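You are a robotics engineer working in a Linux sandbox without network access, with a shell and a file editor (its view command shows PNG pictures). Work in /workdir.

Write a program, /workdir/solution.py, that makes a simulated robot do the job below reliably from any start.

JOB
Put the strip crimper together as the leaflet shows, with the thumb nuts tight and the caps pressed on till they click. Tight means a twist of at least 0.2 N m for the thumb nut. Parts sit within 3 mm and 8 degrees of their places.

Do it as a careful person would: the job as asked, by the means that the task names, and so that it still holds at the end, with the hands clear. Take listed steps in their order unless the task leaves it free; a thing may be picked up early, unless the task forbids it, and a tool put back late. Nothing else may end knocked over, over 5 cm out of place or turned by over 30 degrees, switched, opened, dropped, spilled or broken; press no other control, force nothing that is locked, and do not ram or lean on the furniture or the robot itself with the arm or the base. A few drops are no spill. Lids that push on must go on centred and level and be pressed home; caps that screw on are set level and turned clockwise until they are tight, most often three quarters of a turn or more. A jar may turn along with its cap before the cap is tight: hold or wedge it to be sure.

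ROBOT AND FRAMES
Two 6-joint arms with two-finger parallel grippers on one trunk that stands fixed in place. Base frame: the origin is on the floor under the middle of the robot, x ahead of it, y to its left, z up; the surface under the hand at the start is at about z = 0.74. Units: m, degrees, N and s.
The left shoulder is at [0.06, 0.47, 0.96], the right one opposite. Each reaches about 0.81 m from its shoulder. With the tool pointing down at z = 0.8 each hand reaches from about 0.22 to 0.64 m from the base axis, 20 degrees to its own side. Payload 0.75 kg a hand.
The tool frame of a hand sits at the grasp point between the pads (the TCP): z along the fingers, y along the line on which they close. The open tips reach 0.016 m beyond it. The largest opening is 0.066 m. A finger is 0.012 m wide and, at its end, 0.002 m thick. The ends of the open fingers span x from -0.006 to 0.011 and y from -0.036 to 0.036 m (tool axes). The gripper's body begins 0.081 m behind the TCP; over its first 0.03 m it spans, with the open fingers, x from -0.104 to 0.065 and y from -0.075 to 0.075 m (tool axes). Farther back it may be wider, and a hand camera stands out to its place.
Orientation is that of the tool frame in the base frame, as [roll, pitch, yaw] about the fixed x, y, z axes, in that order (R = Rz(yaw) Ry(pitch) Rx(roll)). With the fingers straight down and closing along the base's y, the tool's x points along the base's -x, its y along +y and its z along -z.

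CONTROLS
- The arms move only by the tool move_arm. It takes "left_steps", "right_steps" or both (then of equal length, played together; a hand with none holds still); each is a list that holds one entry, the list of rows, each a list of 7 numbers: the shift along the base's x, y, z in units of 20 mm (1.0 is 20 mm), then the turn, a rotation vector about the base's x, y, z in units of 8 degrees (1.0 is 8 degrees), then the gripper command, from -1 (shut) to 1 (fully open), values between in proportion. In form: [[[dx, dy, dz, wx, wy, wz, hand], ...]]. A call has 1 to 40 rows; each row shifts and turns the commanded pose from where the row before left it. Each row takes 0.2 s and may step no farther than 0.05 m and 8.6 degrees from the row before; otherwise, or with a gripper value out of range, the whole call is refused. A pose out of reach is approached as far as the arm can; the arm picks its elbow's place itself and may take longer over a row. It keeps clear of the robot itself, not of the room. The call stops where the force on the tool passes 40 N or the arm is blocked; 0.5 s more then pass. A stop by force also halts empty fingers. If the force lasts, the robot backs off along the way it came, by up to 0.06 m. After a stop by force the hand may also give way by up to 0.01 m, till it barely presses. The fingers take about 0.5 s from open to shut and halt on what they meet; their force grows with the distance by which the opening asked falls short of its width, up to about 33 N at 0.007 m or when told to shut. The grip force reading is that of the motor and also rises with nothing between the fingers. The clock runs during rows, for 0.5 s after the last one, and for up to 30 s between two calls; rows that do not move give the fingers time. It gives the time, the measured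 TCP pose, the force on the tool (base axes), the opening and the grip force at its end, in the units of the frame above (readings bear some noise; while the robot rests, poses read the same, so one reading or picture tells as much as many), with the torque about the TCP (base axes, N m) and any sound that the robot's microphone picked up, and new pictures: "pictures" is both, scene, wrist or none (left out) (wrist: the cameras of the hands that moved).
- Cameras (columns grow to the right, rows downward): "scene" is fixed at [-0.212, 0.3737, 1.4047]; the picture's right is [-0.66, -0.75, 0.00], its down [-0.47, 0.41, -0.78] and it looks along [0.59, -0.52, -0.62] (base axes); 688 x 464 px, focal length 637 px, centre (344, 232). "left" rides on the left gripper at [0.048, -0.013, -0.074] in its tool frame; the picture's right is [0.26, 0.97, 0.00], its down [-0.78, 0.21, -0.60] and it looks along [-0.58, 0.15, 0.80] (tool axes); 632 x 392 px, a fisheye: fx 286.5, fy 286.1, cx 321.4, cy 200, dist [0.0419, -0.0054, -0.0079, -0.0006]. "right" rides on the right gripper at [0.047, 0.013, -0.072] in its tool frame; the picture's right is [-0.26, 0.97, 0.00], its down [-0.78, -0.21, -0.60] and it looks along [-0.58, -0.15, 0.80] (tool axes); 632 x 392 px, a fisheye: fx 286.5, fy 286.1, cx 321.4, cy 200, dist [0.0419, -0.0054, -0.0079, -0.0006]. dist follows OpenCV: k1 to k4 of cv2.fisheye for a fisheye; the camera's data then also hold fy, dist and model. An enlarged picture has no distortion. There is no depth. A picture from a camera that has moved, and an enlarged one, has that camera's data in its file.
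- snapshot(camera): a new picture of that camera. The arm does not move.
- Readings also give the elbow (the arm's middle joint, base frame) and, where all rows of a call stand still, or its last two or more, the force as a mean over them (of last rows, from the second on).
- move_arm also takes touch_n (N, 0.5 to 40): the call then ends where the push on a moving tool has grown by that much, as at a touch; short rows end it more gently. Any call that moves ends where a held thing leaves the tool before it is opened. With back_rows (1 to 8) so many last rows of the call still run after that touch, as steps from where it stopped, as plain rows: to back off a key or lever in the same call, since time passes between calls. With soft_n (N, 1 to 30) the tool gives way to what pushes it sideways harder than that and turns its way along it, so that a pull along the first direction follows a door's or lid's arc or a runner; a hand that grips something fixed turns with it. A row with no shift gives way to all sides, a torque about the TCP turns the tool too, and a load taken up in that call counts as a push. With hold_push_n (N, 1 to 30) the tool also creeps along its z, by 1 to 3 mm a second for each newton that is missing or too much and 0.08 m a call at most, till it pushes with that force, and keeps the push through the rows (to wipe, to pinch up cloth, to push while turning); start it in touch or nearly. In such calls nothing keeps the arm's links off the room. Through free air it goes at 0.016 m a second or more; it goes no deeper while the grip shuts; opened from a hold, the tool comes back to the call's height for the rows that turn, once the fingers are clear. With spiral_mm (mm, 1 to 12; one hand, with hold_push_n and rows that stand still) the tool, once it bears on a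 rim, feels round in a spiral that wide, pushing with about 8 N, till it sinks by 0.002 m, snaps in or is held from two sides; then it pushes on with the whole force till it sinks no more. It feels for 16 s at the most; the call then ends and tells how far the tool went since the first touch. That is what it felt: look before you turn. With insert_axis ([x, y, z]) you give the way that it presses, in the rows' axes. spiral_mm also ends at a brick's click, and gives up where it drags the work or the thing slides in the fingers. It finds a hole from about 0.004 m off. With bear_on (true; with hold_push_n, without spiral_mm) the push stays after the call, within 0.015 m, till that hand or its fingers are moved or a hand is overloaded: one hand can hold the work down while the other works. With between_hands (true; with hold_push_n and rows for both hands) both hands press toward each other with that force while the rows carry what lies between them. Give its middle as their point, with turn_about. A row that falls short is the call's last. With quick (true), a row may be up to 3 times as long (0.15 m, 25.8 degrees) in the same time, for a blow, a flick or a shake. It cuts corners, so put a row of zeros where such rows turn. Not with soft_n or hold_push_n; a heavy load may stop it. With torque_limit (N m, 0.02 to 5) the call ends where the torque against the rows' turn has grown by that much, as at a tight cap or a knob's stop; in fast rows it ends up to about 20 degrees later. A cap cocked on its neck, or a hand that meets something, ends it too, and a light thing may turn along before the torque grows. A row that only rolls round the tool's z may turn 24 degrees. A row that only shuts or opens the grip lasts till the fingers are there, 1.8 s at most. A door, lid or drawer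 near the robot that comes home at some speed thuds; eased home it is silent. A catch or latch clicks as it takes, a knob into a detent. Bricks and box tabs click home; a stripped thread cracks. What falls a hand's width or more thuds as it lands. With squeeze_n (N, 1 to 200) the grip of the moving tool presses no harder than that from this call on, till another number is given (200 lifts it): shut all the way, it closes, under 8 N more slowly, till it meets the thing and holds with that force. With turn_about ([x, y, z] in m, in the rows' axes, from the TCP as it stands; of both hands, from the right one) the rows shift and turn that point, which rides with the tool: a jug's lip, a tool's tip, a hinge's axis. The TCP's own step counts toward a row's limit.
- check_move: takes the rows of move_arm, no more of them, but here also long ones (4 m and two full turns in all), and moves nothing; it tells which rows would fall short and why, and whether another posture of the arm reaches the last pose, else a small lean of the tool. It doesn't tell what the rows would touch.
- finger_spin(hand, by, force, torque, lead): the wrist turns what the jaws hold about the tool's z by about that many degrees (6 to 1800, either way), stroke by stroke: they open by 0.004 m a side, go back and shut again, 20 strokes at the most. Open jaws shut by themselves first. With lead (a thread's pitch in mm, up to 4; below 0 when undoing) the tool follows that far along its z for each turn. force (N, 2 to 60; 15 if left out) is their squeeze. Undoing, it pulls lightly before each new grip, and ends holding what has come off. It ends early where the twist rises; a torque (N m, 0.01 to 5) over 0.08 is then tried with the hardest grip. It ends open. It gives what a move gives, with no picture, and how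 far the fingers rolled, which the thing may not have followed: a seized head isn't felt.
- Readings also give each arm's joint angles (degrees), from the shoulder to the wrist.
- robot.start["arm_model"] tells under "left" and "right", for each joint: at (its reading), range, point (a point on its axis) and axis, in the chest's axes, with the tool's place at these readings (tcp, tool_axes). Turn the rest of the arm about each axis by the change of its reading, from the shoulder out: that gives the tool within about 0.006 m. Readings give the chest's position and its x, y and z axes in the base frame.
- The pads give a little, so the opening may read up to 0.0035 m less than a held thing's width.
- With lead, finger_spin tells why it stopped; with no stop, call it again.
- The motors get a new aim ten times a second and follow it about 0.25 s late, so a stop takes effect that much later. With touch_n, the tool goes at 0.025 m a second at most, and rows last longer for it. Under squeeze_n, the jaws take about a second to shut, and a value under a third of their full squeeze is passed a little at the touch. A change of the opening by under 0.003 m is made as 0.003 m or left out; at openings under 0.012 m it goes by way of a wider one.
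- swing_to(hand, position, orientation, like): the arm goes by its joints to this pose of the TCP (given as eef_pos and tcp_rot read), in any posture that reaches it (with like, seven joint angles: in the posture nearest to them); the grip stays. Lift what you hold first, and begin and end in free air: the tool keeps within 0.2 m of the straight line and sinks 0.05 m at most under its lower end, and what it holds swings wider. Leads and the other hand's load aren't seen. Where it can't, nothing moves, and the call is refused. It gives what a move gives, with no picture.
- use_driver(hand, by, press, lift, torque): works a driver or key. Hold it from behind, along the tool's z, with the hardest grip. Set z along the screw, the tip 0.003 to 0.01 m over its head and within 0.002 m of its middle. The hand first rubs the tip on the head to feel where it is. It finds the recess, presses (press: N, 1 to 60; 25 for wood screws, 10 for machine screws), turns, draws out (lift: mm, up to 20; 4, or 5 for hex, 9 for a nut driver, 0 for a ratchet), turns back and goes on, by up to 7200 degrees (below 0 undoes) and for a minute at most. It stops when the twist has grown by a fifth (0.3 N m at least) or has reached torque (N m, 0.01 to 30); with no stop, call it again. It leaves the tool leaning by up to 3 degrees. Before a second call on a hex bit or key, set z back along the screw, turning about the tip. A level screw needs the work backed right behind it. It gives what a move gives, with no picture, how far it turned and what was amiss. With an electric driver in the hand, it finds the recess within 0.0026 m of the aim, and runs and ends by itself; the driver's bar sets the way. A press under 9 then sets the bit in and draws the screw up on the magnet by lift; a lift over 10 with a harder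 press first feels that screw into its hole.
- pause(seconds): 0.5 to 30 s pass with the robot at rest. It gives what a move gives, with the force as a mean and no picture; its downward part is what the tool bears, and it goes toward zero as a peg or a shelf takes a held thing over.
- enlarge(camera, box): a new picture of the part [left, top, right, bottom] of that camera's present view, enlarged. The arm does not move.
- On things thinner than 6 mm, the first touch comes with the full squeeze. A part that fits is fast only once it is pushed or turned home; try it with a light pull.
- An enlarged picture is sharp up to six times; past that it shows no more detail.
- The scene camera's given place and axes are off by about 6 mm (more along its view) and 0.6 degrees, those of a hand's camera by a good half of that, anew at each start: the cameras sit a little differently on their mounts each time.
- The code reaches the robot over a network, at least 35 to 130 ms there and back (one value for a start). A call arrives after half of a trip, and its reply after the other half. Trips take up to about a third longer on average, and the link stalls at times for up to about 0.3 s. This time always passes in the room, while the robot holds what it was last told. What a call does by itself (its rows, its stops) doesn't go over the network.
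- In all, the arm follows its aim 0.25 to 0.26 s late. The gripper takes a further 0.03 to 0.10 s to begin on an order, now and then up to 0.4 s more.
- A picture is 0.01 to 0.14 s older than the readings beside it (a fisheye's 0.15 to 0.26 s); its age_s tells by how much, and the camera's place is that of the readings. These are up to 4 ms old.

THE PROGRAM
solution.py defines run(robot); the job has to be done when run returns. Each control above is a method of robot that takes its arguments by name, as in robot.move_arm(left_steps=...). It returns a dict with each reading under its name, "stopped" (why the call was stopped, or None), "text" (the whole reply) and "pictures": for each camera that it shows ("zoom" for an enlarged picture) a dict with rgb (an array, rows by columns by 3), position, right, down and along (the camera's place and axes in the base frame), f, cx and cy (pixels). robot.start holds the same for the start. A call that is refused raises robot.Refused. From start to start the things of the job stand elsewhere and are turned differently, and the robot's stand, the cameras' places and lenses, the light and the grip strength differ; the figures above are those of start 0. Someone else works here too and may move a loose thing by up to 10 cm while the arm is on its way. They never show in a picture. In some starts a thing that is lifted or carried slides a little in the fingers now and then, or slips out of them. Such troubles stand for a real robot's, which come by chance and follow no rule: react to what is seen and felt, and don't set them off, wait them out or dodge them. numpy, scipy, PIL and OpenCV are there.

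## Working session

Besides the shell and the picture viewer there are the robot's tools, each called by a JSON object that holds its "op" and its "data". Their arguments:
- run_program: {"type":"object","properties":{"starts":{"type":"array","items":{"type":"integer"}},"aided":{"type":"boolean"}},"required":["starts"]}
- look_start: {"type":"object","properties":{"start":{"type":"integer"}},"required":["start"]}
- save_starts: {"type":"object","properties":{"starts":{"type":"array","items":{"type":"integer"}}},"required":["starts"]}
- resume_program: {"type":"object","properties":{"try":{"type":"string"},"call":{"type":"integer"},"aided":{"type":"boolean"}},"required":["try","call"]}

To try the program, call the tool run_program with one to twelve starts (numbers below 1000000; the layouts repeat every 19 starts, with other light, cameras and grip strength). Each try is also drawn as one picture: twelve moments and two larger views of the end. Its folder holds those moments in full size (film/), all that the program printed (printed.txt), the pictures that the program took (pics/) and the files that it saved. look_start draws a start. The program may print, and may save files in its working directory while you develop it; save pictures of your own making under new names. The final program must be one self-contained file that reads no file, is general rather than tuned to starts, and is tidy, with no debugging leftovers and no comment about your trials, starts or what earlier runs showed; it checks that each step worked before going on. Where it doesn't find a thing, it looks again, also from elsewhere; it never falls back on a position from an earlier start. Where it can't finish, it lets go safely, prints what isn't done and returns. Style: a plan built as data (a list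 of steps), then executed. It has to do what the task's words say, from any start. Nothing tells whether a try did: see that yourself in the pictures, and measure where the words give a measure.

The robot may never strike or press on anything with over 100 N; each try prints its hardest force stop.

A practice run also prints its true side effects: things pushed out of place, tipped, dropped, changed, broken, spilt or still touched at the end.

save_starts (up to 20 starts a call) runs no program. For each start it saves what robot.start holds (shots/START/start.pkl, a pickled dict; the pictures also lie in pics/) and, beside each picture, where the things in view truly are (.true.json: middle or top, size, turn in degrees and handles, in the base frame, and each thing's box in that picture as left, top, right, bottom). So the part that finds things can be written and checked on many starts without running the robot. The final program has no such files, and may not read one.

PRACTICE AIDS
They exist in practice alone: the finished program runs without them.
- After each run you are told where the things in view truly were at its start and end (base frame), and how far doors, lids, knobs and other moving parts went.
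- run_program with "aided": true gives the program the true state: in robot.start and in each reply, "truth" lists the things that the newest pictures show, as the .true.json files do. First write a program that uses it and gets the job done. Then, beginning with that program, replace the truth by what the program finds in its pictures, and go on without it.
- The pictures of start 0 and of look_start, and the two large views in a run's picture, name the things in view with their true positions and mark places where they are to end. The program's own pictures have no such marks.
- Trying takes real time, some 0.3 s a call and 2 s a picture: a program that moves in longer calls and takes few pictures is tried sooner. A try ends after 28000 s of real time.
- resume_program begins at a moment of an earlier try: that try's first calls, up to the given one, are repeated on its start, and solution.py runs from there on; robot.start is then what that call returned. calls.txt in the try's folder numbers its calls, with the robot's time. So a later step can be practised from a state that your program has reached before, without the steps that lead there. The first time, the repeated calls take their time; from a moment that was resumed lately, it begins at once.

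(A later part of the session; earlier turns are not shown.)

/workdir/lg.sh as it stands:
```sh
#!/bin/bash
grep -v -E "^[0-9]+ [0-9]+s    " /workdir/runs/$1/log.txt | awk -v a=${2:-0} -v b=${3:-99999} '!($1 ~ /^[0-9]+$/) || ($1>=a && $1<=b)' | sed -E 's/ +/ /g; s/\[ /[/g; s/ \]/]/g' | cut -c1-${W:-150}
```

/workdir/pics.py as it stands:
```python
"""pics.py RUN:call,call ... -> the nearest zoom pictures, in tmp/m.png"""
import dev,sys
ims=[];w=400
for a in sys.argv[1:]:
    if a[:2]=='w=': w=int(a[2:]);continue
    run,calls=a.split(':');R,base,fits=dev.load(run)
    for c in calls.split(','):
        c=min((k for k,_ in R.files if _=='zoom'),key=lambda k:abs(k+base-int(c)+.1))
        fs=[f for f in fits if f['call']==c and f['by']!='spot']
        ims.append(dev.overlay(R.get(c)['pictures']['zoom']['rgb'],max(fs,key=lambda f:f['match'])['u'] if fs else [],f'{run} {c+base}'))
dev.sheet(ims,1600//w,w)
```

View /workdir/runs/024_start326/film.png

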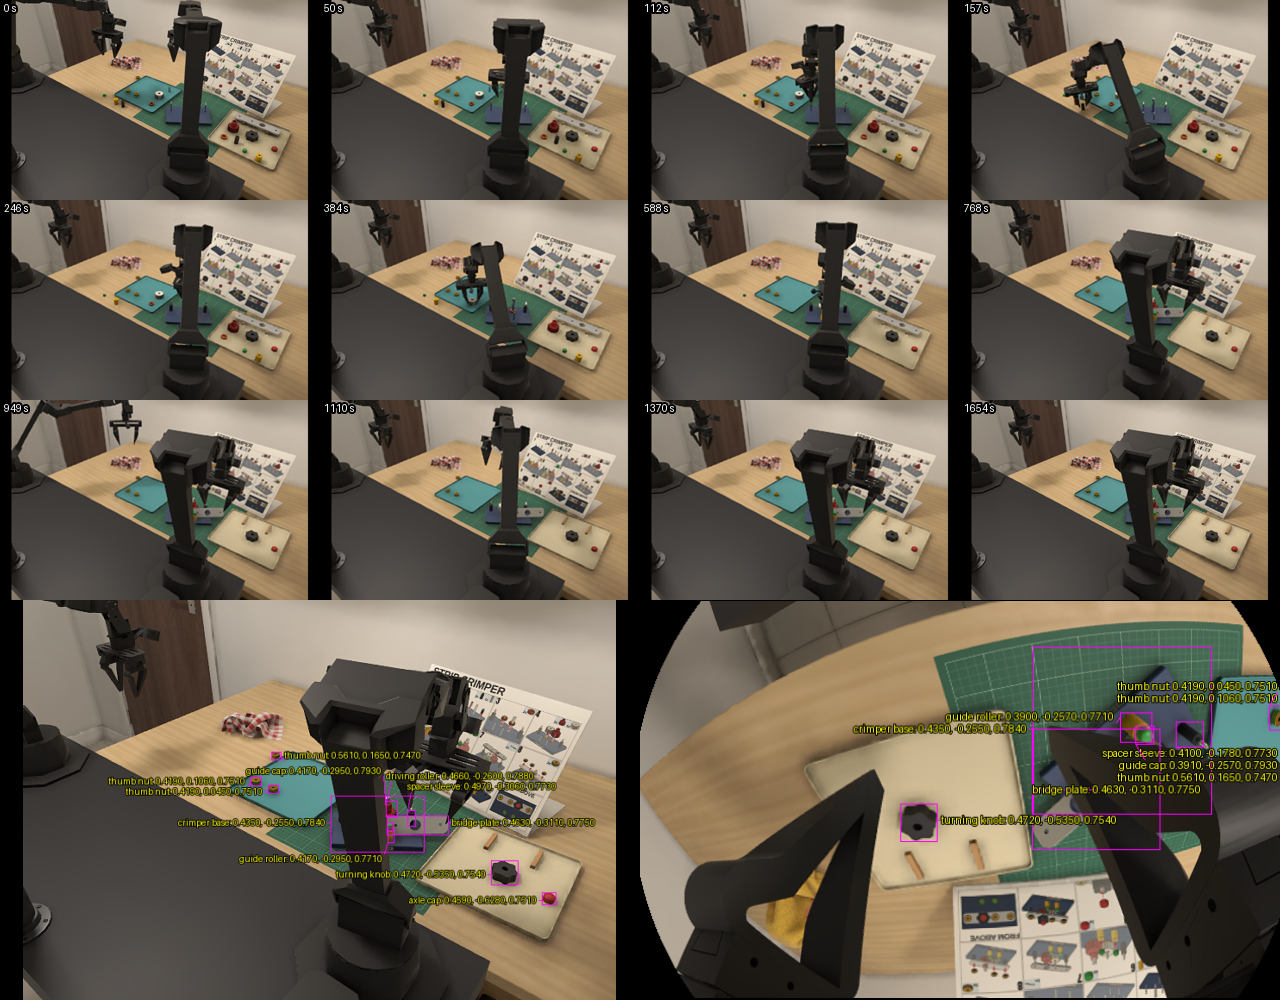

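```bash
cd /workdir && python3 pics.py 024_start326:526,528,532,534 w=700; cat src/4_arm.py
```

```text
# ------------------------------------------------------------------------------------------------ the arms

Look = namedtuple('Look', 'arm q opening picture')


class Arm:
    """One arm.  `q` are joint readings; the true joints lie `offsets` from them."""
    JOINTS = [0, 1, 3, 4, 5, 6]
    STIFFNESS = np.array([26, 160, 136, 6, 22, 6])     # N m / rad
    STARTING = np.array([1, 2, 5, .5, 1, .3])    # what it costs in precision to set each joint moving

    def __init__(self, robot, side):
        self.robot, self.side = robot, side
        model, chest = robot.start['arm_model'][side], np.array(robot.start['chest position'])
        self.q = self.q_model = np.radians(model['at'])[self.JOINTS]
        self.limits = np.radians(model['range'])[self.JOINTS].T
        self.limits[0, 4] = 8 * DEG     # a straight wrist would have to spin to follow a line
        self.points = np.array(model['point'])[self.JOINTS] + chest
        self.axes = unit(np.array(model['axis'])[self.JOINTS])
        self.tool = pose(Rotation.from_matrix(np.transpose(model['tool_axes'])).as_matrix(), model['tcp'] + chest)
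        self.shoulder = self.points[1]
        self.heard = ''
        self.read(robot.start)
        self.aim = None
        self.grip = WIDEST
        # A joint stops short of its aim by its sag and by its friction; both are learnt as the arm moves.
        self.lag = np.radians([[0, -.7, -.45, 0, 0, 0], [.15, .62, .48, .15, .25, .15]]).T
        self.lag_doubt = np.tile(np.diag(np.radians([.2, .1]) ** 2), (6, 1, 1))
        self.offsets = np.zeros(6)
        self.gains = np.ones(3)     # these take the cast out of its camera's colours
        camera = robot.start['pictures'][side]
        self.fisheye = Picture(camera)
        axes = Rotation.from_matrix(np.transpose([camera['right'], camera['down'], camera['along']])).as_matrix()
        self.mount = inv(self.hand()) @ pose(axes, camera['position'])

    # ---- kinematics

    def tcp(self, q, with_jacobian=False):
        T, axes, points = np.eye(4), [], []
        for axis, point, angle in zip(self.axes, self.points, q - self.q_model):
            axes.append(T[:3, :3] @ axis)
            points.append(apply(T, point))
            T = T @ turn(axis * angle, point)
        T = T @ self.tool
        return (T, np.c_[axes, np.cross(axes, T[:3, 3] - points)].T) if with_jacobian else T

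    def joints_for_tcp(self, goal, q):
        for _ in range(30):
            T, J = self.tcp(q, True)
            error = np.r_[rotvec(goal[:3, :3] @ T[:3, :3].T), goal[:3, 3] - T[:3, 3]]
            if abs(error).max() < 1e-6:
                return q
            step = np.linalg.solve(J.T @ J + 1e-6 * np.eye(6), J.T @ error)
            q = q + step * min(1, .4 / abs(step).max())
        return None

    def hand(self, q=None):
        return self.tcp((self.q if q is None else q) + self.offsets) @ TIPS

    def camera(self, q=None):
        return self.hand(q) @ self.mount

    def solve(self, hand, near=None):
        """The joint readings at which the hand has this pose, or None if it is out of easy reach."""
        wrist = apply(hand @ inv(TIPS) @ inv(self.tool), self.points[4]) - self.shoulder
        if norm(wrist) > (.591 if near is None else .602):
            return None
        bearing = np.arctan2(wrist[1], wrist[0])
        seed = np.array([np.sign(self.axes[0, 2]) * bearing, .5, 1, 0, 1.4, 0]) if near is None else near + self.offsets
        q = self.joints_for_tcp(hand @ inv(TIPS), seed)
        if q is None:
            return None
        q = wrap(q - self.offsets)
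        margin = (12 if near is None else 1) * DEG
        return q if (q > self.limits[0] + margin).all() and (q < self.limits[1] - margin).all() else None

    def joints_near(self, hand, near):
        q = self.solve(hand, near)
        if q is None:
            raise Trouble(f'the {self.side} hand cannot reach {hand[:3, 3].round(2)}')
        return q

    def bearing(self, point):
        return np.arctan2(*(point - self.shoulder)[1::-1])

    def reach(self, point):
        return norm((point - self.shoulder)[..., :2])

    # ---- moving

    def read(self, reply):
        self.reply = reply
        R = Rotation.from_euler('xyz', reply[f'{self.side}_tcp_rot'], degrees=True).as_matrix()
        rounded = np.radians(reply[f'{self.side}_joint angles'])[self.JOINTS]
        q = self.joints_for_tcp(pose(R, reply[f'{self.side}_eef_pos']), rounded)
        self.q = rounded if q is None else q
        self.heard += reply.get('heard') or ''
        self.opening = reply[f'{self.side}_opening']
        self.force = np.array(reply[f'{self.side}_ft_force'])
        self.twist = reply[f'{self.side}_moment'][2]

    def anchor(self):
        """Gives the robot an aim that is known here: the one that keeps the arm where it is."""
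        self.aim = self.tcp(self.q + self.lag[:, 0])
        angles = Rotation.from_matrix(self.aim[:3, :3]).as_euler('xyz', degrees=True)
        with suppress(self.robot.Refused):  # as it is next to the robot's body, where the aim is about that anyway
            self.read(self.robot.swing_to(hand=self.side, position=self.aim[:3, 3].tolist(),
                                          orientation=angles.tolist(), like=self.reply[f'{self.side}_joint angles']))

    def send(self, aims, swift=False, **options):
        rows = []
        for aim in aims:
            step = np.r_[(aim[:3, 3] - self.aim[:3, 3]) / .02, rotvec(aim[:3, :3] @ self.aim[:3, :3].T) / (8 * DEG)]
            count = int(max(norm(step[:3]) / 2.45, norm(step[3:]) / (2.95 if swift else 1.06))) + 1
            rows += [[*map(float, step / count), float(2 * self.grip / WIDEST - 1)]] * count
            self.aim = aim
        for first in range(0, len(rows), 40):
            self.read(self.robot.move_arm(**{f'{self.side}_steps': [rows[first:first + 40]]}, **options))
            if self.reply['stopped']:
                raise Trouble(f'the {self.side} arm was stopped: {self.reply["stopped"]}')
            if 'out of reach' in self.reply['text']:
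                raise Trouble(f'the {self.side} arm fell short')

    def follow(self, path, free=True, **options):
        """Goes through joint readings, aiming beyond each by what the joint will lag; learns that in `free` air."""
        q, way, aims = self.q, np.zeros(6), []
        for goal in path:
            way = np.where(abs(goal - q) > .02 * DEG / len(path), np.sign(goal - q), way)
            q = goal
            aims.append(q + self.lag[:, 0] + way * self.lag[:, 1])
        moved, pace = abs(q - self.q).max(), abs(q - ([self.q] + list(path))[-2]).max()
        self.send([self.tcp(aim) for aim in aims + aims[-1:]], **options)
        self.lag_doubt += np.diag(np.radians([.01 + .4 * moved, .003 + .03 * moved]) ** 2)
        for k in np.flatnonzero(way * free):
            h, P = np.array([1, way[k]]), self.lag_doubt[k]
            gain = P @ h / (h @ P @ h + (.07 * DEG + .04 * pace) ** 2)
            self.lag[k] += gain * (aims[-1][k] - self.q[k] - h @ self.lag[k])
            P -= np.outer(gain, h @ P)
        log('follow', len(path), 'err', ((self.q - q) / DEG).round(2), 'way', way.astype(int), 'F', self.force, level=2)  #D
        if self.reply.get('heard'): log('heard', self.reply['heard'], self.opening)  #D

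    def rest(self, rows=1, grip=None):
        """Stays where it is without pushing; the fingers may open or shut."""
        self.grip = self.grip if grip is None else min(grip, WIDEST)
        self.follow([self.q] * rows)

    def travel(self, hand):
        """Goes to a pose in a straight line, turning as the joints' ranges allow; for long ways through free air."""
        start, goal = self.hand()[:3, 3], self.joints_near(hand, None)
        rows = int(max(norm(hand[:3, 3] - start) / .04, abs(goal - self.q).max() / (7.5 * DEG))) + 1
        path = np.linspace(self.q, goal, rows + 1)
        for q, point in zip(path, np.linspace(start, hand[:3, 3], rows + 1)):
            straight = self.solve(pose(self.hand(q)[:3, :3], point), q)
            q[:] = q if straight is None else straight
        self.follow(path[1:])

    def glide(self, hand, pace=.012, free=True):
        """Goes to a pose near by along a straight line, at most `pace` in a row."""
        start, path = self.hand(), [self.q]
        way = untwist(inv(start) @ hand)
        count = int(max(norm(way[3:]) / pace, norm(way[:3]) / (6 * DEG))) + 1
        for k in range(count):
            path.append(self.joints_near(start @ twist(way * (k + 1) / count), path[-1]))
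        self.follow(path[1:], free)

    def nudge(self, hand, focus, rows=1, free=True):
        """A small, exact move of the point `focus` of the hand.  Joints that it can do without stay stuck."""
        now = self.hand()
        at = apply(now, focus)
        tcp, J = self.tcp(self.q + self.offsets, True)
        J[3:] += np.cross(J[:3].T, at - tcp[:3, 3]).T
        weight = 1 / np.array([.35 * DEG] * 3 + [.1 * MM, .1 * MM, .4 * MM])
        J, error = J * weight[:, None], np.r_[rotvec(hand[:3, :3] @ now[:3, :3].T), apply(hand, focus) - at] * weight

        def attempt(moving):
            step = np.zeros(6)
            step[moving] = np.linalg.lstsq(J[:, moving], error, rcond=None)[0]
            return norm(J @ step - error) ** 2 + self.STARTING @ moving, step
        step = min((attempt(np.array(moving)) for moving in product((False, True), repeat=6)), key=lambda a: a[0])[1]
        self.follow(np.linspace(self.q, self.q + step, rows + 1)[1:], free)

    def push(self, hand, force, rows=3):
        """Makes for a pose near by and bears down there with a force."""
        goal = self.joints_near(hand, self.q)
        load = -force * self.tcp(goal + self.offsets, True)[1][5] / self.STIFFNESS
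        aim = self.tcp(goal + self.lag[:, 0] + np.tanh(load / (.3 * DEG)) * self.lag[:, 1] + load)
        way = untwist(inv(self.aim) @ aim)
        self.send([self.aim @ twist(way * (k + 1) / rows) for k in range(rows)])

    def haul(self, way):
        """Shifts the hand against a steady drag, bearing harder on each joint that stays behind."""
        start, load, count = self.hand(), np.zeros(6), int(norm(way) / .003) + 1
        for k in *range(1, count), count, count, count:
            goal = self.joints_near(shift(way * k / count) @ start, self.q)
            self.send([self.tcp(goal + self.lag[:, 0] + load)] * 2)
            load += .6 * (goal - self.q)
            log('haul', ((self.hand() - start)[:3, 3] / MM).round(1), (load / DEG).round(1), self.force, level=2)  #D

    def roll(self, to, pace=23 * DEG, **options):
        """Turns the last joint alone; as its reading grows, a hand that points down turns clockwise."""
        angle = to - self.joints_for_tcp(self.aim, self.q)[5]
        count = min(int(abs(angle) / pace) + 1, 40)
        self.send([self.aim @ turn(EZ * angle * (k + 1) / count) for k in range(count)], swift=True, **options)

    def place(self, hand, focus, within):
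        """Brings the point `focus` of the hand to within a distance, sideways, of where it is at a pose."""
        self.glide(hand)
        for _ in range(5):
            error = apply(self.hand(), focus) - apply(hand, focus)
            log('place', (error / MM).round(2), level=2)  #D
            if norm(error[:2]) < within and abs(error[2]) < max(2 * within, MM):
                break
            self.nudge(hand, focus)

    def over(self, hand, height):
        """The pose straight above another with the fingertips at a height, drawn in if the arm needs that."""
        lifted, inward = shift(EZ * max(height - hand[2, 3], 0)) @ hand, -radial(self.bearing(hand[:3, 3]))
        goals = (shift(inward * back) @ lifted for back in np.arange(0, .05, .005))
        return next((goal for goal in goals if self.solve(goal) is not None), lifted)

    def rise(self, height):
        if self.hand()[2, 3] < height - 5 * MM:
            self.glide(self.over(self.hand(), height), .025)

    # ---- looking

    def look(self, point=None, radius=None):
        """An enlarged picture: of a ball round a point, or else of the view past the fingers."""
        centre, half = np.array([self.fisheye.centre[0], 130]), 130
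        if point is not None:
            X = apply(inv(self.camera()), point)
            centre, half = self.fisheye.pixel(X), int(np.clip(radius / norm(X) * self.fisheye.focal[0], 40, 190))
        corner = np.clip(np.round(centre) - half, 0, self.fisheye.size - 2 * half)
        reply = self.robot.enlarge(camera=self.side, box=[int(v) for v in (*corner, *(corner + 2 * half))])
        return Look(self, self.q, self.opening, Picture(reply['pictures']['zoom'], self.gains))

    def view(self, point, distance, yaw=None, lean=-22 * DEG):
        """A pose of the hand that shows a point past the fingers, leaning by `lean` or as much more as it takes."""
        yaw = self.bearing(point) if yaw is None else yaw
        for lean in np.arange(lean, 40 * DEG, 3 * DEG):
            camera = pose(downward(yaw, lean)) @ self.mount
            hand = pose(downward(yaw, lean), point - apply(camera, distance * np.array([0, -.24, .97])))
            if self.solve(hand) is not None:
                return hand
        raise Trouble(f'the {self.side} camera cannot be brought to see {point.round(2)}')

    def covers(self, opening):
        """Tells which points, in the camera's axes, the fingers hide."""
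        return lambda X: behind_fingers(apply(self.mount, X), self.mount[:3, 3], opening)
```

View /workdir/tmp/m.png

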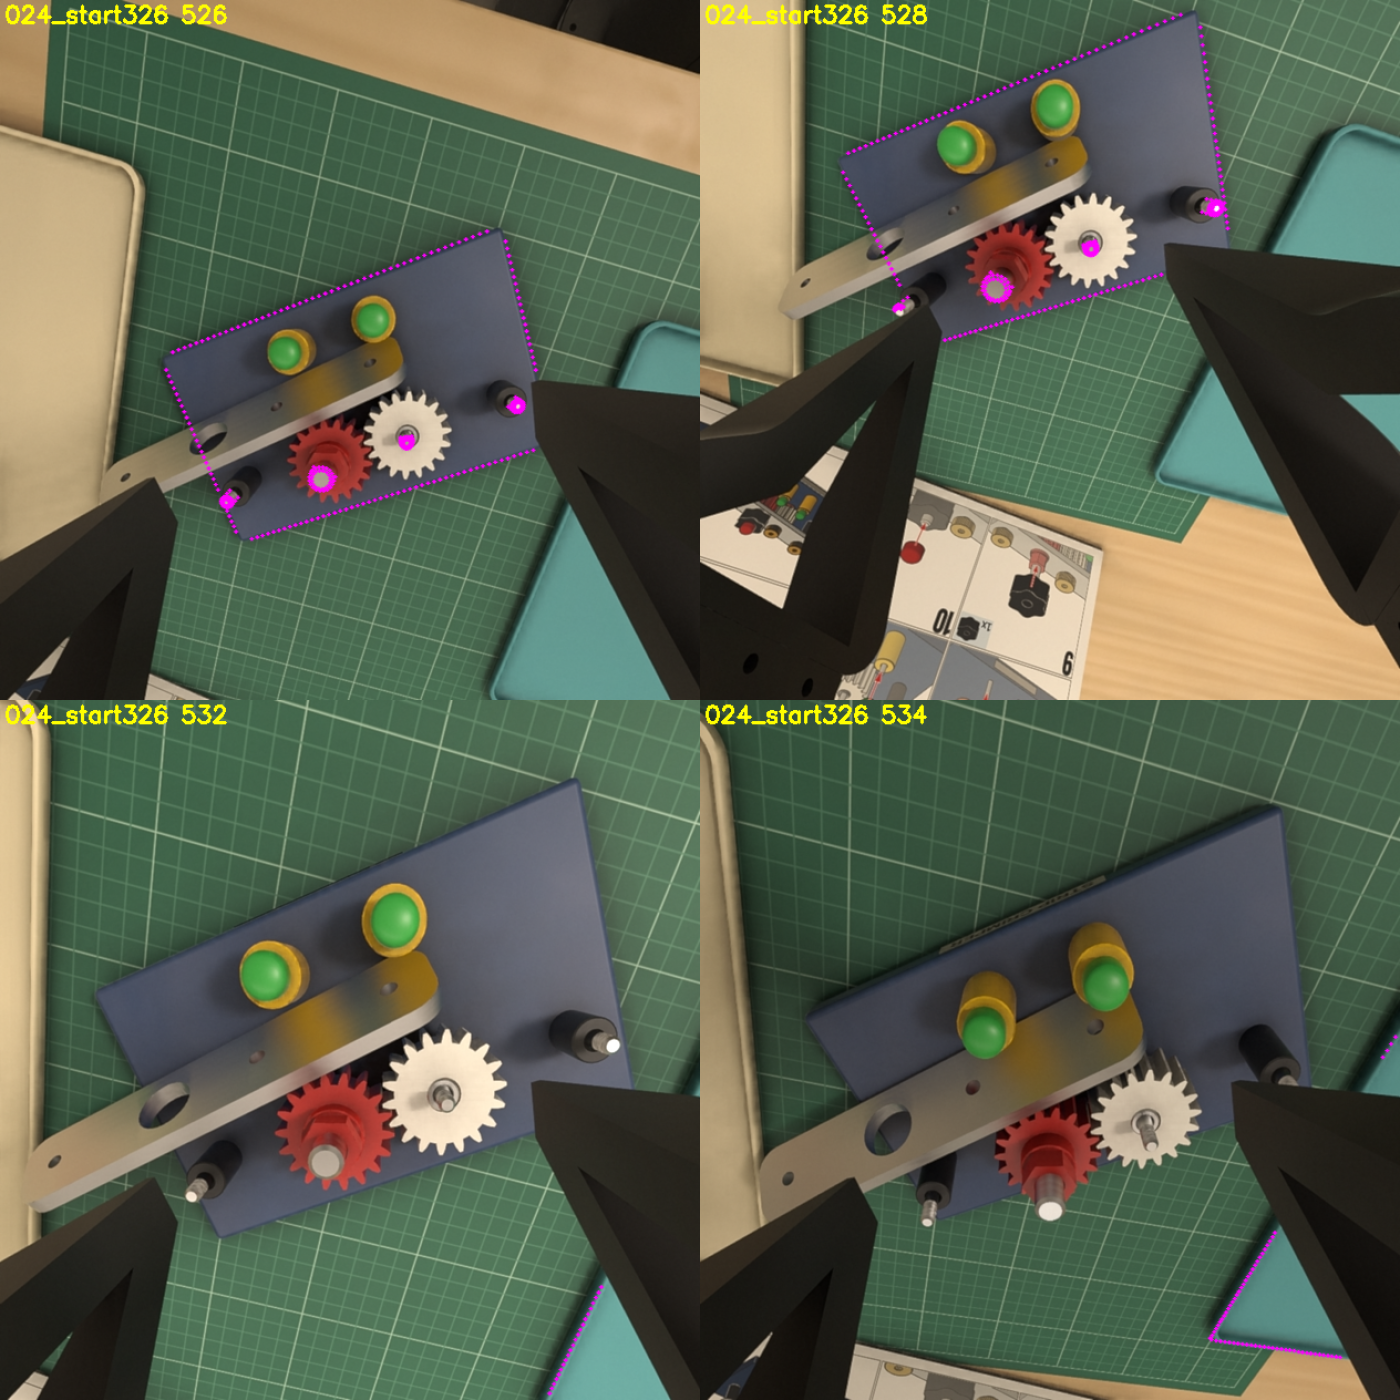

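```bash
cd /workdir && for r in runs/01[79]_* runs/02[34]_*; do n=$(grep -nE "left the tool|slipped out" $r/log.txt | head -3); if [ -n "$n" ]; then echo "== $r"; grep -E "=== step|left the tool|slipped out|shut |grasp " $r/log.txt | grep -B4 -E "left the tool|slipped out" | cut -c1-150; fi; done
```

```text
== runs/017_start16
507 676s  === step hover 
536 703s  === step 12 thumb nut
539 707s  grasp thumb nut right yaw 159 lean 0 cost 1.9
546 719s  shut [-0.4  0.7 -0.6] opening 0.0248 29.1
548 723s  TROUBLE the right arm was stopped: stopped in row 5 (right hand): the held thing left the tool; the commanded pose is now the measured one
== runs/017_start8
437 545s  === step hover 
452 559s  === step 11 bridge plate
455 564s  grasp bridge plate right yaw -90 lean 0 cost 4.2
461 575s  shut [ 0.3 -0.1  0.5] opening 0.0393 28.6
463 578s  TROUBLE the right arm was stopped: stopped in row 4 (right hand): the held thing left the tool; the commanded pose is now the measured one
--
569 726s  === step hover 
stopped: the grip shut on nothing [('right_mean force', [1.85, 0.9, 1.86]), ('strokes', 0), ('left_mean force', [0.07, -0.02, -0.02]), ('fingers rolle
594 870s  grasp thumb nut right yaw 13 lean 28 cost 5.6
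600 878s  shut [ 0.   0.  -0.4] opening 0.0247 28.9
601 880s  TROUBLE the right arm was stopped: stopped in row 4 (right hand): the held thing left the tool; the commanded pose is now the measured one
--
645 940s  === step hover 
676 970s  grasp thumb nut right yaw 51 lean 0 cost 1.9
693 987s  grasp thumb nut right yaw 40 lean 0 cost 1.7
699 995s  shut [-0.5 -0.   0.2] opening 0.0247 28.8
701 998s  TROUBLE the right arm was stopped: stopped in row 5 (right hand): the held thing left the tool; the commanded pose is now the measured one
== runs/019_start192
48 62s  === step 0 spacer sleeve
76 110s  TROUBLE the right arm was stopped: stopped in row 2 (right hand): the held thing left the tool; the commanded pose is now the measured one
== runs/019_start204
552 685s  === step 11 bridge plate
555 688s  grasp bridge plate right yaw 93 lean 0 cost 4.6
566 704s  shut [-0.5 -1.1 -0.7] opening 0.0394 30.7
572 713s  === step hover 
576 716s  TROUBLE the right arm was stopped: stopped in row 3 (right hand): the held thing left the tool; the commanded pose is now the measured one
== runs/019_start207
458 588s  grasp green cap right yaw 10 lean 0 cost 3.7
470 602s  shut [ 1.5 -1.  -1.5] opening 0.0188 32.2
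482 616s  grasp green cap right yaw 10 lean 0 cost 3.8
494 631s  shut [-0.6 -0.4 -1.1] opening 0.0182 33.1
497 637s  TROUBLE the green cap has slipped out of the fingers
== runs/023_start213
847 1160s  shut [-0.2 -0.5  0.6] opening 0.0248 32.7
863 1174s  === step 14 thumb nut
868 1187s  grasp thumb nut left yaw -28 lean 0 cost 0.0
876 1197s  shut [-0.8  0.8 -0.7] opening 0.0248 33.2
878 1200s  TROUBLE the left arm was stopped: stopped in row 5 (left hand): the held thing left the tool; the commanded pose is now the measured one
== runs/023_start218
509 672s  === step hover 
523 686s  === step 11 bridge plate
526 691s  grasp bridge plate right yaw 87 lean 0 cost 0.0
532 702s  shut [0.1 0.4 0.2] opening 0.0394 25.9
534 705s  TROUBLE the right arm was stopped: stopped in row 5 (right hand): the held thing left the tool; the commanded pose is now the measured one
== runs/023_start225
532 662s  shut [ 0.4 -0.3 -0.7] opening 0.0244 33.5
539 680s  shut [-0.4 -0.3 -0. ] opening 0.0244 33.0
545 698s  shut [0.4 0.2 0.1] opening 0.0244 33.6
551 719s  shut [ 0.3 -0.3 -0.3] opening 0.0244 32.9
552 724s  TROUBLE the right arm was stopped: stopped in row 12 (right hand): the held thing left the tool; the commanded pose is now the measured one
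== runs/023_start226
602 786s  shut [-0.2 -0.4 -0.7] opening 0.0246 21.5
609 804s  shut [-0.3 -0.1 -0.2] opening 0.0246 21.0
616 822s  shut [-0.7 -0.6 -0. ] opening 0.0246 21.6
622 840s  shut [-0.3 -0.9  0.1] opening 0.0246 21.5
623 850s  TROUBLE the right arm was stopped: stopped in row 37 (right hand): the held thing left the tool; the commanded pose is now the measured one
== runs/024_start242
509 632s  === step hover 
524 645s  === step 11 bridge plate
527 648s  grasp bridge plate right yaw 93 lean 0 cost 0.0
534 659s  shut [ 0.6  0.2 -0.1] opening 0.0393 32.9
536 662s  TROUBLE the right arm was stopped: stopped in row 5 (right hand): the held thing left the tool; the commanded pose is now the measured one
== runs/024_start326
495 653s  === step hover 
510 668s  === step 11 bridge plate
513 672s  grasp bridge plate right yaw -90 lean 0 cost 1.5
519 682s  shut [-0.2 -0.2 -0.5] opening 0.0392 26.3
522 688s  TROUBLE the right arm was stopped: stopped in row 8 (right hand): the held thing left the tool; the commanded pose is now the measured one
```

```bash
cd /workdir && for r in runs/024_start231 runs/024_start233; do echo == $r; grep -B12 -A14 "TROUBLE the thumb nut is not in" $r/log.txt | grep -v "follow\| roll \|place \|down " | cut -c1-200; done; ./lg.sh 024_start246 795 830
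```

```text
== runs/024_start231
931 1185s  shut [ 0.6 -0.4  0.4] opening 0.0245 33.5
944 1196s  twists [0.15, 0.24, 0.16, 0.23, 0.29, 0.21, 0.3, 0.27, 0.27, 0.2, 0.33, 0.26, 0.46]
944 1196s  stroke True [-1.  -3.9 40.7] [-4.6 -5.5 -4.6] [0.35] 
949 1201s  check 0.44 [ 0.2 -0.3  2.9 -2.  -0.8 -0. ]
950 1201s  check 0.6 [-0.  -0.4 -0.7 -3.1 -0.   2.8]
950 1201s  TROUBLE the thumb nut is not in its place
955 1210s  base 0.91 256 [-0.03  0.03  1.83 -1.87 -2.33  0.74]
955 1210s  base 0.91 257 [-0.07  0.07  1.84 -1.87 -2.34  0.76]
955 1210s    base 0.16 251 [ -0.08   0.06  -1.2  -15.41 -16.55   0.58]
955 1210s    base 0.51 252 [ -0.09   0.05   1.81 -12.02  -2.64   0.68]
955 1210s    base 0.12 241 [ -0.07   0.06   0.98 -11.31  10.18   0.19]
955 1210s    base 0.3 255 [ -0.07   0.04   2.88  -2.05 -10.92   0.15]
955 1210s    base 0.19 245 [-0.08  0.06 -1.87 -0.2   8.53 -0.46]
955 1210s    base 0.17 260 [ -0.08   0.05   1.16   8.01 -13.6    0.17]
955 1210s    base 0.52 260 [-0.07  0.05  1.79  8.32 -1.98  0.47]
955 1210s    base 0.14 261 [-0.08  0.06 -0.77  7.1  10.31 -0.12]
957 1212s  base 0.88 239 [-0.05  0.   -0.12  0.69 -0.51 -1.08]
== runs/024_start233
904 1155s  shut [ 0.4  0.3 -0.5] opening 0.0247 28.8
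919 1167s  twists [0.1, 0.28, 0.21, 0.24, 0.18, 0.18, 0.19, 0.26, 0.11, 0.14, 0.09, 0.05, 0.11, 0.11, 0.17]
919 1167s  stroke True [-1.  -4.6 41.1] [ 1.4  0.6 -3.6] [0.22 0.23 0.21 0.22 0.24] 
924 1172s  check 0.66 [-0.   0.1  1.1 -2.8 -0.4  2.9]
924 1172s  TROUBLE the thumb nut is not in its place
929 1180s  base 0.88 257 [-0.04 -0.03  1.4  -0.59 -2.24  0.41]
929 1180s  base 0.89 257 [-0.07 -0.05  1.39 -0.58 -2.24  0.42]
929 1180s    base 0.13 256 [ -0.06  -0.04  -0.81 -12.92 -16.71  -0.38]
929 1180s    base 0.55 254 [ -0.09  -0.05   1.36 -13.36  -2.54   0.1 ]
929 1180s    base 0.16 255 [ -0.07  -0.04   4.39 -12.32  10.43  -0.15]
929 1180s    base 0.24 257 [ -0.07  -0.06   2.8   -1.05 -10.32   0.41]
929 1180s    base 0.19 258 [-0.07 -0.03  3.36 -1.94 11.49  0.19]
929 1180s    base 0.11 260 [ -0.07  -0.04   1.68   9.34 -12.79   0.44]
929 1180s    base 0.5 259 [-0.08 -0.04  1.38  9.69 -2.    0.11]
929 1180s    base 0.12 259 [-0.07 -0.04  1.48  8.12  9.92  0.06]
931 1183s  base 0.88 264 [ 0.02 -0.05  0.01 -0.09 -0.29 -0.34]
800 986s shut [-1.3 -0.1 0.3] opening 0.0245 33.4
801 990s stroke False [1.2 2.4 45.9] [-5. -3.1 0.5] [] 
808 999s TROUBLE something is in the way of the fingers at the thumb nut
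813 1007s base 0.86 262 [0.05 -0.01 -0.6 1.66 0.24 -0.2]
813 1007s base 0.86 256 [0.1 0.02 -0.59 1.65 0.24 -0.16]
815 1010s base 0.91 154 [-0.07 -0.02 -0.02 -0.82 0.15 0.87]
816 1010s check 1 [-0. -0.1 1.8 0.2 0.4 2.7]
816 1010s grasp thumb nut right yaw 24 lean 0 cost 0.0
819 1013s close 1 [0. -0.5 -0.3]
823 1019s shut [-0.3 -0.4 0.5] opening 0.0246 32.6
824 1021s stroke False [-0.3 0.5 43.1] [-1.8 -0.7 -0.2] [] 
829 1028s shut [0.4 -0. 0.8] opening 0.0245 33.1
830 1032s stroke False [0.1 1.3 43.1] [-0.8 -0.3 -0.5] [] 
```

```bash
cd /workdir && cat src/1_head.py src/2_vision.py src/5_calib.py
```

```text
"""Assembles the strip crimper.

The hand cameras do all the measuring: edge models of the fingers, the base and the parts are fitted to their
pictures.  The right hand assembles; what lies out of its reach is first set down where it can take it.
"""
from collections import namedtuple
from contextlib import contextmanager, suppress
from dataclasses import dataclass
from itertools import cycle, product

import cv2
import numpy as np
from scipy.optimize import least_squares
from scipy.spatial.transform import Rotation

MM, DEG = 1e-3, np.pi / 180
EX, EY, EZ = np.eye(3)


from dev import log, checkpoint  #D
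class Trouble(Exception):
    """A step did not work."""


# ---------------------------------------------------------------------------------------------------- poses

def rot(vector):
    return cv2.Rodrigues(np.asarray(vector, float))[0]


def rotvec(R):
    return Rotation.from_matrix(R).as_rotvec()


def pose(R=np.eye(3), p=(0, 0, 0)):
    T = np.eye(4)
    T[:3, :3], T[:3, 3] = R, p
    return T


def shift(p):
    return pose(p=p)


def turn(vector, about=(0, 0, 0)):
    R = rot(vector)
    return pose(R, about - R @ about)


def twist(x):
    """The pose for six numbers: a rotation vector and a shift."""
    return pose(rot(x[:3]), x[3:])


def untwist(T):
    return np.r_[rotvec(T[:3, :3]), T[:3, 3]]


def inv(T):
    return pose(T[:3, :3].T, -T[:3, :3].T @ T[:3, 3])


def apply(T, points):
    return np.asarray(points) @ T[:3, :3].T + T[:3, 3]


def norm(v):
    return np.linalg.norm(v, axis=-1)


def unit(v):
    return v / (norm(v)[..., None] + 1e-15)


def radial(angle):
    return np.stack([np.cos(angle), np.sin(angle), np.zeros_like(angle)], -1)


def wrap(angle, period=2 * np.pi):
    return (angle + period / 2) % period - period / 2


def heading(T):
    return np.arctan2(T[1, 0], T[0, 0])


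def upright(p, yaw=0.):
    return pose(rot(EZ * yaw), p)


def downward(yaw, lean=0.):
    """A hand pointing down, its camera looking toward `yaw`, its fingertips leaning that way by `lean`."""
    return rot(EZ * yaw) @ rot(-EY * lean) @ np.diag([-1., 1, -1])


# ------------------------------------------------------------------------------------------ fitting edges

class Picture:
    """A fisheye or an enlarged picture of a hand camera."""

    def __init__(self, data, gains=1.):
        self.rgb = np.asarray(data['rgb'])
        self.size = np.array(self.rgb.shape[1::-1])
        self.focal = np.array([data['f'], data.get('fy', data['f'])])
        self.centre = np.array([data['cx'], data['cy']]) - .5
        self.dist = data.get('dist')
        self.smooth = cv2.GaussianBlur(np.float32(self.rgb * gains), (0, 0), .8)

    def pixel(self, X):
        """Where points, given in the camera's axes, appear."""
        if self.dist is None:
            return X[..., :2] / np.maximum(X[..., 2:], MM) * self.focal + self.centre
        r = norm(X[..., :2]) + 1e-12
        angle = np.arctan2(r, X[..., 2])
        bent = angle * np.polyval([*self.dist[::-1], 1], angle ** 2)
        return X[..., :2] * (bent / r)[..., None] * self.focal + self.centre

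    def shows(self, u, margin=3):
        inside = ((u > margin) & (u < self.size - 1 - margin)).all(-1)
        return inside if self.dist is None else inside & (norm(u - self.centre) < self.focal[0])

    def sample(self, u):
        flat = u.reshape(len(u), -1, 2).astype(np.float32)
        values = cv2.remap(self.smooth, flat[..., 0], flat[..., 1], cv2.INTER_LINEAR, borderMode=cv2.BORDER_REPLICATE)
        return values.reshape(u.shape[:-1] + (3,))


# Edges are arrays [point, (place, direction, outward, cue), 3].  The cue weighs the steps in log red, green and
# blue from outside to inside; a cue of zeros takes any contrast.
ANY, DARKER, BLUER = (0, 0, 0), (-.3, -.3, -.3), (0, -1, 1)


def edges(place, direction, outward, cue=ANY):
    return np.stack(np.broadcast_arrays(place, unit(np.asarray(direction, float)), outward, cue), 1).astype(float)


def line(a, b, count, outward, cue=ANY):
    a, b = np.asarray(a, float), np.asarray(b, float)
    return edges(a + (b - a) * ((np.arange(count) + .5) / count)[:, None], b - a, outward, cue)


def circle(r, z, count=40, at=(0, 0)):
    e = radial((np.arange(count) + .5) * 2 * np.pi / count)
    return edges(r * e + [*at, z], np.cross(EZ, e), e)


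def polygon(corners, z, per_side=1):
    """Edges along a closed outline that runs counter-clockwise."""
    a = np.c_[corners[:, :2], np.full(len(corners), z)]
    side = np.roll(a, -1, 0) - a
    return np.concatenate([edges(a + side * (k + .5) / per_side, side, np.cross(unit(side), EZ))
                           for k in range(per_side)])


def flanks(r, z0, z1, eye, count=10, at=(0, 0)):
    """The two outlines of an upright cylinder as seen from `eye`."""
    d = eye[:2] - at
    if norm(d) < 1.3 * r:
        return np.zeros((0, 4, 3))
    sides = radial(np.arctan2(d[1], d[0]) + np.arccos(r / norm(d)) * np.array([1, -1]))
    return np.concatenate([line(r * e + [*at, z0], r * e + [*at, z1], count, e) for e in sides])


def behind_cylinders(X, eye, cylinders):
    """Which points are hidden by upright cylinders, given as (x, y, radius, bottom, top)."""
    d = eye - X
    hidden = np.zeros(len(X), bool)
    for x, y, r, z0, z1 in cylinders:
        o = X[:, :2] - [x, y]
        t0, t1 = np.sort([(z0 - X[:, 2]) / d[:, 2], (z1 - X[:, 2]) / d[:, 2]], 0).clip(0, 1)
        t = np.clip(-(o * d[:, :2]).sum(1) / (norm(d[:, :2]) ** 2 + 1e-12), t0, t1)
        hidden |= (t1 > t0) & (norm(o + t[:, None] * d[:, :2]) < r)
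    return hidden


def behind_planes(X, eye, planes):
    """Which points are hidden by a convex body, given as rows (n, c) of n.x < c."""
    planes = np.asarray(planes)
    rate = (eye - X) @ planes[:, :3].T + 1e-12
    t = (planes[:, 3] - X @ planes[:, :3].T) / rate
    return np.where(rate < 0, t, 0).max(1).clip(0) < np.where(rate > 0, t, 1).min(1).clip(None, 1)


def project(picture, T, e):
    """Edges in the picture: their points in the camera's axes, their pixels and their outward normals."""
    X = apply(T, e[:, 0])
    u = picture.pixel(X)
    along, out = (picture.pixel(X + 1e-5 * e[:, k] @ T[:3, :3].T) - u for k in (1, 2))
    n = unit(along[:, ::-1] * [1, -1])
    return X, u, n * np.where((out * n).sum(1) < 0, -1, 1)[:, None]


def steps_across(picture, u, n, cue, reach):
    """The contrast steps within `reach` pixels along each normal: their offsets and strengths."""
    s = np.arange(-reach - 1, reach + 1.01, .5)
    beside = (n[:, ::-1] * [1, -1])[:, None] * np.array([-1.5, 0, 1.5])[:, None]
    v = picture.sample((u[:, None] + beside)[:, :, None] + n[:, None, None] * s[:, None]).mean(1)
    step = (v[:, :-2] - v[:, 2:]) / (v.mean((1, 2), keepdims=True) + 30)
    cued = (np.log((v[:, :-2] + 20) / (v[:, 2:] + 20)) * cue[:, None]).sum(2).clip(0)
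    g = np.where(cue.any(1)[:, None], cued, np.sqrt((step ** 2).mean(2)))
    a, b, c = g[:, :-2], g[:, 1:-1], g[:, 2:]
    peak = (b >= a) & (b > c) & (b > .012)
    return np.where(peak, s[2:-2] + .25 * (a - c) / np.minimum(a - 2 * b + c, -1e-9), 1e3), np.where(peak, b, 0)


def in_sight(picture, T, model, covered):
    e = model(inv(T)[:3, 3])
    X = apply(T, e[:, 0])
    return e[picture.shows(picture.pixel(X)) & (X[:, 2] > .02) & ~covered(X)]


def best_pose(picture, poses, model, covered, reach):
    """Of some poses in the camera's axes, the one whose edges meet the most contrast."""
    def score(T):
        e = in_sight(picture, T, model, covered)
        if len(e) < 8:
            return 0
        offset, strength = steps_across(picture, *project(picture, T, e)[1:], e[:, 3], reach)
        return (np.sqrt(strength.clip(0, .08)) * np.exp(-(offset / reach) ** 2)).max(1).mean()
    return max(poses, key=score)


Fit = namedtuple('Fit', 'T match count info')


def fit_edges(picture, T, model, covered, spread, reach, prior=None, pivot=(0, 0, 0)):
    """Refines the pose `T` of a model in the camera's axes.

    `spread` is how far, in the model's axes and about `pivot`, the pose may be expected to lie from `prior`;
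    `reach` is how far from each edge its picture is sought at first.
    Gives the pose, the share of edge points that were found, their number and the information on the pose.
    """
    prior, pivot = T if prior is None else prior, np.asarray(pivot, float)
    stiffness = np.diag(1 / np.asarray(spread) ** 2)
    pixels = picture.focal[0] / norm(apply(T, pivot))
    finest = max(2.2, .3 * MM * pixels)
    widest = max(reach * pixels, finest)
    for reach in np.geomspace(widest, finest, 2 + int(1.3 * np.log2(widest / finest))):
        e = in_sight(picture, T, model, covered)
        if len(e) < 8:
            return Fit(T, 0., 0, stiffness)
        X, u, n = project(picture, T, e)
        offset, strength = steps_across(picture, u, n, e[:, 3], reach)
        trust = np.sqrt(strength.clip(0, .08) / .08 * strength / (strength.max(1, keepdims=True) + 1e-9))
        slide = np.stack([((picture.pixel(X + 1e-5 * T[:3, k]) - u) * n).sum(1) / 1e-5 for k in range(3)], 1)
        J = np.c_[np.cross(e[:, 0] - pivot, slide), slide]
        strain = untwist(shift(-pivot) @ inv(prior) @ T @ shift(pivot))
        x, rows = np.zeros(6), np.arange(len(e))
        for scale in np.geomspace(.7 * reach, .25 * reach, 6):
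            weight = trust / (1 + ((offset - (J @ x)[:, None]) / scale) ** 2) ** 2
            best = weight.argmax(1)
            weighted = J.T * weight[rows, best] / (2 * scale) ** 2
            info = weighted @ J + stiffness
            x = np.linalg.solve(info, weighted @ offset[rows, best] - stiffness @ strain)
        T = T @ shift(pivot) @ twist(x) @ shift(-pivot)
    return Fit(T, float((abs(offset[rows, best] - J @ x) < .45 * finest).mean()), len(e), info)


# ------------------------------------------------------------------------------------------- calibration

def nothing(X):
    return np.zeros(len(X), bool)


def adjoint(T):
    R = T[:3, :3]
    return np.block([[R, np.zeros((3, 3))], [np.cross(T[:3, 3], R.T).T, R]])


def plane(xs, ys, height):
    return np.stack(np.broadcast_arrays(xs[:, None], ys[None], height), -1)


def flattened(look, height, xs, ys):
    """A picture as laid onto a level plane, indexed [x, y], and where that is seen."""
    X = apply(inv(look.arm.camera(look.q)), plane(xs, ys, height))
    u = look.picture.pixel(X)
    fingers = look.arm.covers(look.opening)(X[::3, ::3].reshape(-1, 3)).reshape(X[::3, ::3].shape[:2])
    fingers = cv2.resize(cv2.dilate(np.uint8(fingers), np.ones((3, 3))), (len(ys), len(xs)))
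    return look.picture.sample(u), look.picture.shows(u) & (X[..., 2] > .02) & (fingers == 0)


def fit_mount(look):
    """Finds how the camera sits on the hand from how it sees the fingers."""
    arm = look.arm
    fingers, nominal = finger_edges(look.opening), inv(arm.mount)
    ray = unit(arm.mount[:3, 3])
    fits = []
    for depth in -.008, 0, .008:
        starts = [nominal @ shift(ray * depth + [x * MM, y * MM, 0]) for x in (-6, -3, 0, 3, 6) for y in (-6, -3, 0, 3, 6)]
        start = best_pose(look.picture, starts, lambda eye: fingers, nothing, 16)
        fits.append(fit_edges(look.picture, start, lambda eye: fingers, nothing, [.3 * DEG] * 3 + [.01] * 3, .003,
                              nominal))
    return max(fits, key=lambda fit: fit.match)


def white_balance(look):
    """The gains of red, green and blue that bring the fingers' inner faces near to their usual dark grey."""
    faces = [(x, y * (look.opening / 2 + INNER_FACE[1] * d), -d)
             for d in np.linspace(.004, .025, 10) for x in np.linspace(-.004, .004, 5) for y in (-1, 1)]
    colours = look.picture.sample(look.picture.pixel(apply(inv(look.arm.mount), faces)))
    return (np.array([40, 39, 35.5]) / np.median(colours, 0)) ** .8


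def blue_slab(look, table):
    """Where, but for half a turn, the base would cover the most blue in a picture: the share of blue and the pose."""
    cell, top = 3 * MM, table + BASE_TOP
    xs, ys = np.arange(.1, .75, cell), np.arange(-.75, .4, cell)
    rgb, seen = flattened(look, top, xs, ys)
    r, g, b = np.log(rgb + 5).transpose(2, 0, 1)
    blue = np.clip((b - g - .12) / .08, 0, 1) * (seen & (b - r > .15) & (b - r < .75))
    round_about, found = plane(*[np.arange(-40, 41) * cell] * 2, 0), []
    for yaw in np.arange(0, 180, 4) * DEG:
        slab = (abs(round_about @ rot(EZ * yaw))[..., :2] < BASE_HALF).all(-1)
        share = cv2.filter2D(blue, -1, slab / slab.sum(), borderType=cv2.BORDER_CONSTANT)
        i, j = np.unravel_index(share.argmax(), share.shape)
        found.append((share[i, j], upright([xs[i], ys[j], top], yaw)))
    return max(found, key=lambda slab: slab[0])


def fit_base_afresh(look, table):
    """The pose of the bare base in the camera's axes, from a picture that shows most of it."""
    slab, covered, fits = blue_slab(look, table)[1], look.arm.covers(look.opening), []
    for flip in 0, np.pi:
        T = rough = inv(look.arm.camera(look.q)) @ slab @ turn(EZ * flip)
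        spread = [4 * DEG, 4 * DEG, 10 * DEG, .03, .03, .02]
        T = fit_edges(look.picture, T, base_outline, covered, spread, .025).T
        fits.append(fit_edges(look.picture, T, base_model, covered, spread, .004, rough))
    return max(fits, key=lambda fit: fit.match)


def calibrate(arms, mounts, sightings, table):
    """Finds the joints' offsets, the cameras' mounts and the base's pose from sightings (look, fit) of the base."""
    def whiten(covariance):
        return np.linalg.cholesky(np.linalg.inv(covariance)).T

    wobble = np.diag([.08 * DEG] * 3 + [.4 * MM] * 3) ** 2
    weights = [whiten(np.linalg.inv(fit.info) + adjoint(inv(fit.T)) @ wobble @ adjoint(inv(fit.T)).T)
               for _, fit in sightings]
    first = sightings[0][0].arm.camera(sightings[0][0].q) @ sightings[0][1].T

    def adopt(x):
        for arm, mount, own in zip(arms, mounts, x[4:].reshape(-1, 12)):
            arm.offsets, arm.mount = own[:6], inv(mount.T @ twist(own[6:]))
        return upright([first[0, 3] + x[0], first[1, 3] + x[1], table + BASE_TOP + x[2]], heading(first) + x[3])

    def misfit(x):
        base = adopt(x)
        terms = [W @ untwist(inv(look.arm.camera(look.q) @ fit.T) @ base) for W, (look, fit) in zip(weights, sightings)]
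        for mount, own in zip(mounts, x[4:].reshape(-1, 12)):
            terms += [own[:6] / (3 * DEG), np.linalg.cholesky(mount.info).T @ own[6:]]
        return np.concatenate(terms + [x[2:3] / (3 * MM)])

    return adopt(least_squares(misfit, np.zeros(4 + 12 * len(arms)), loss='soft_l1', f_scale=2, x_scale=.01).x)
```

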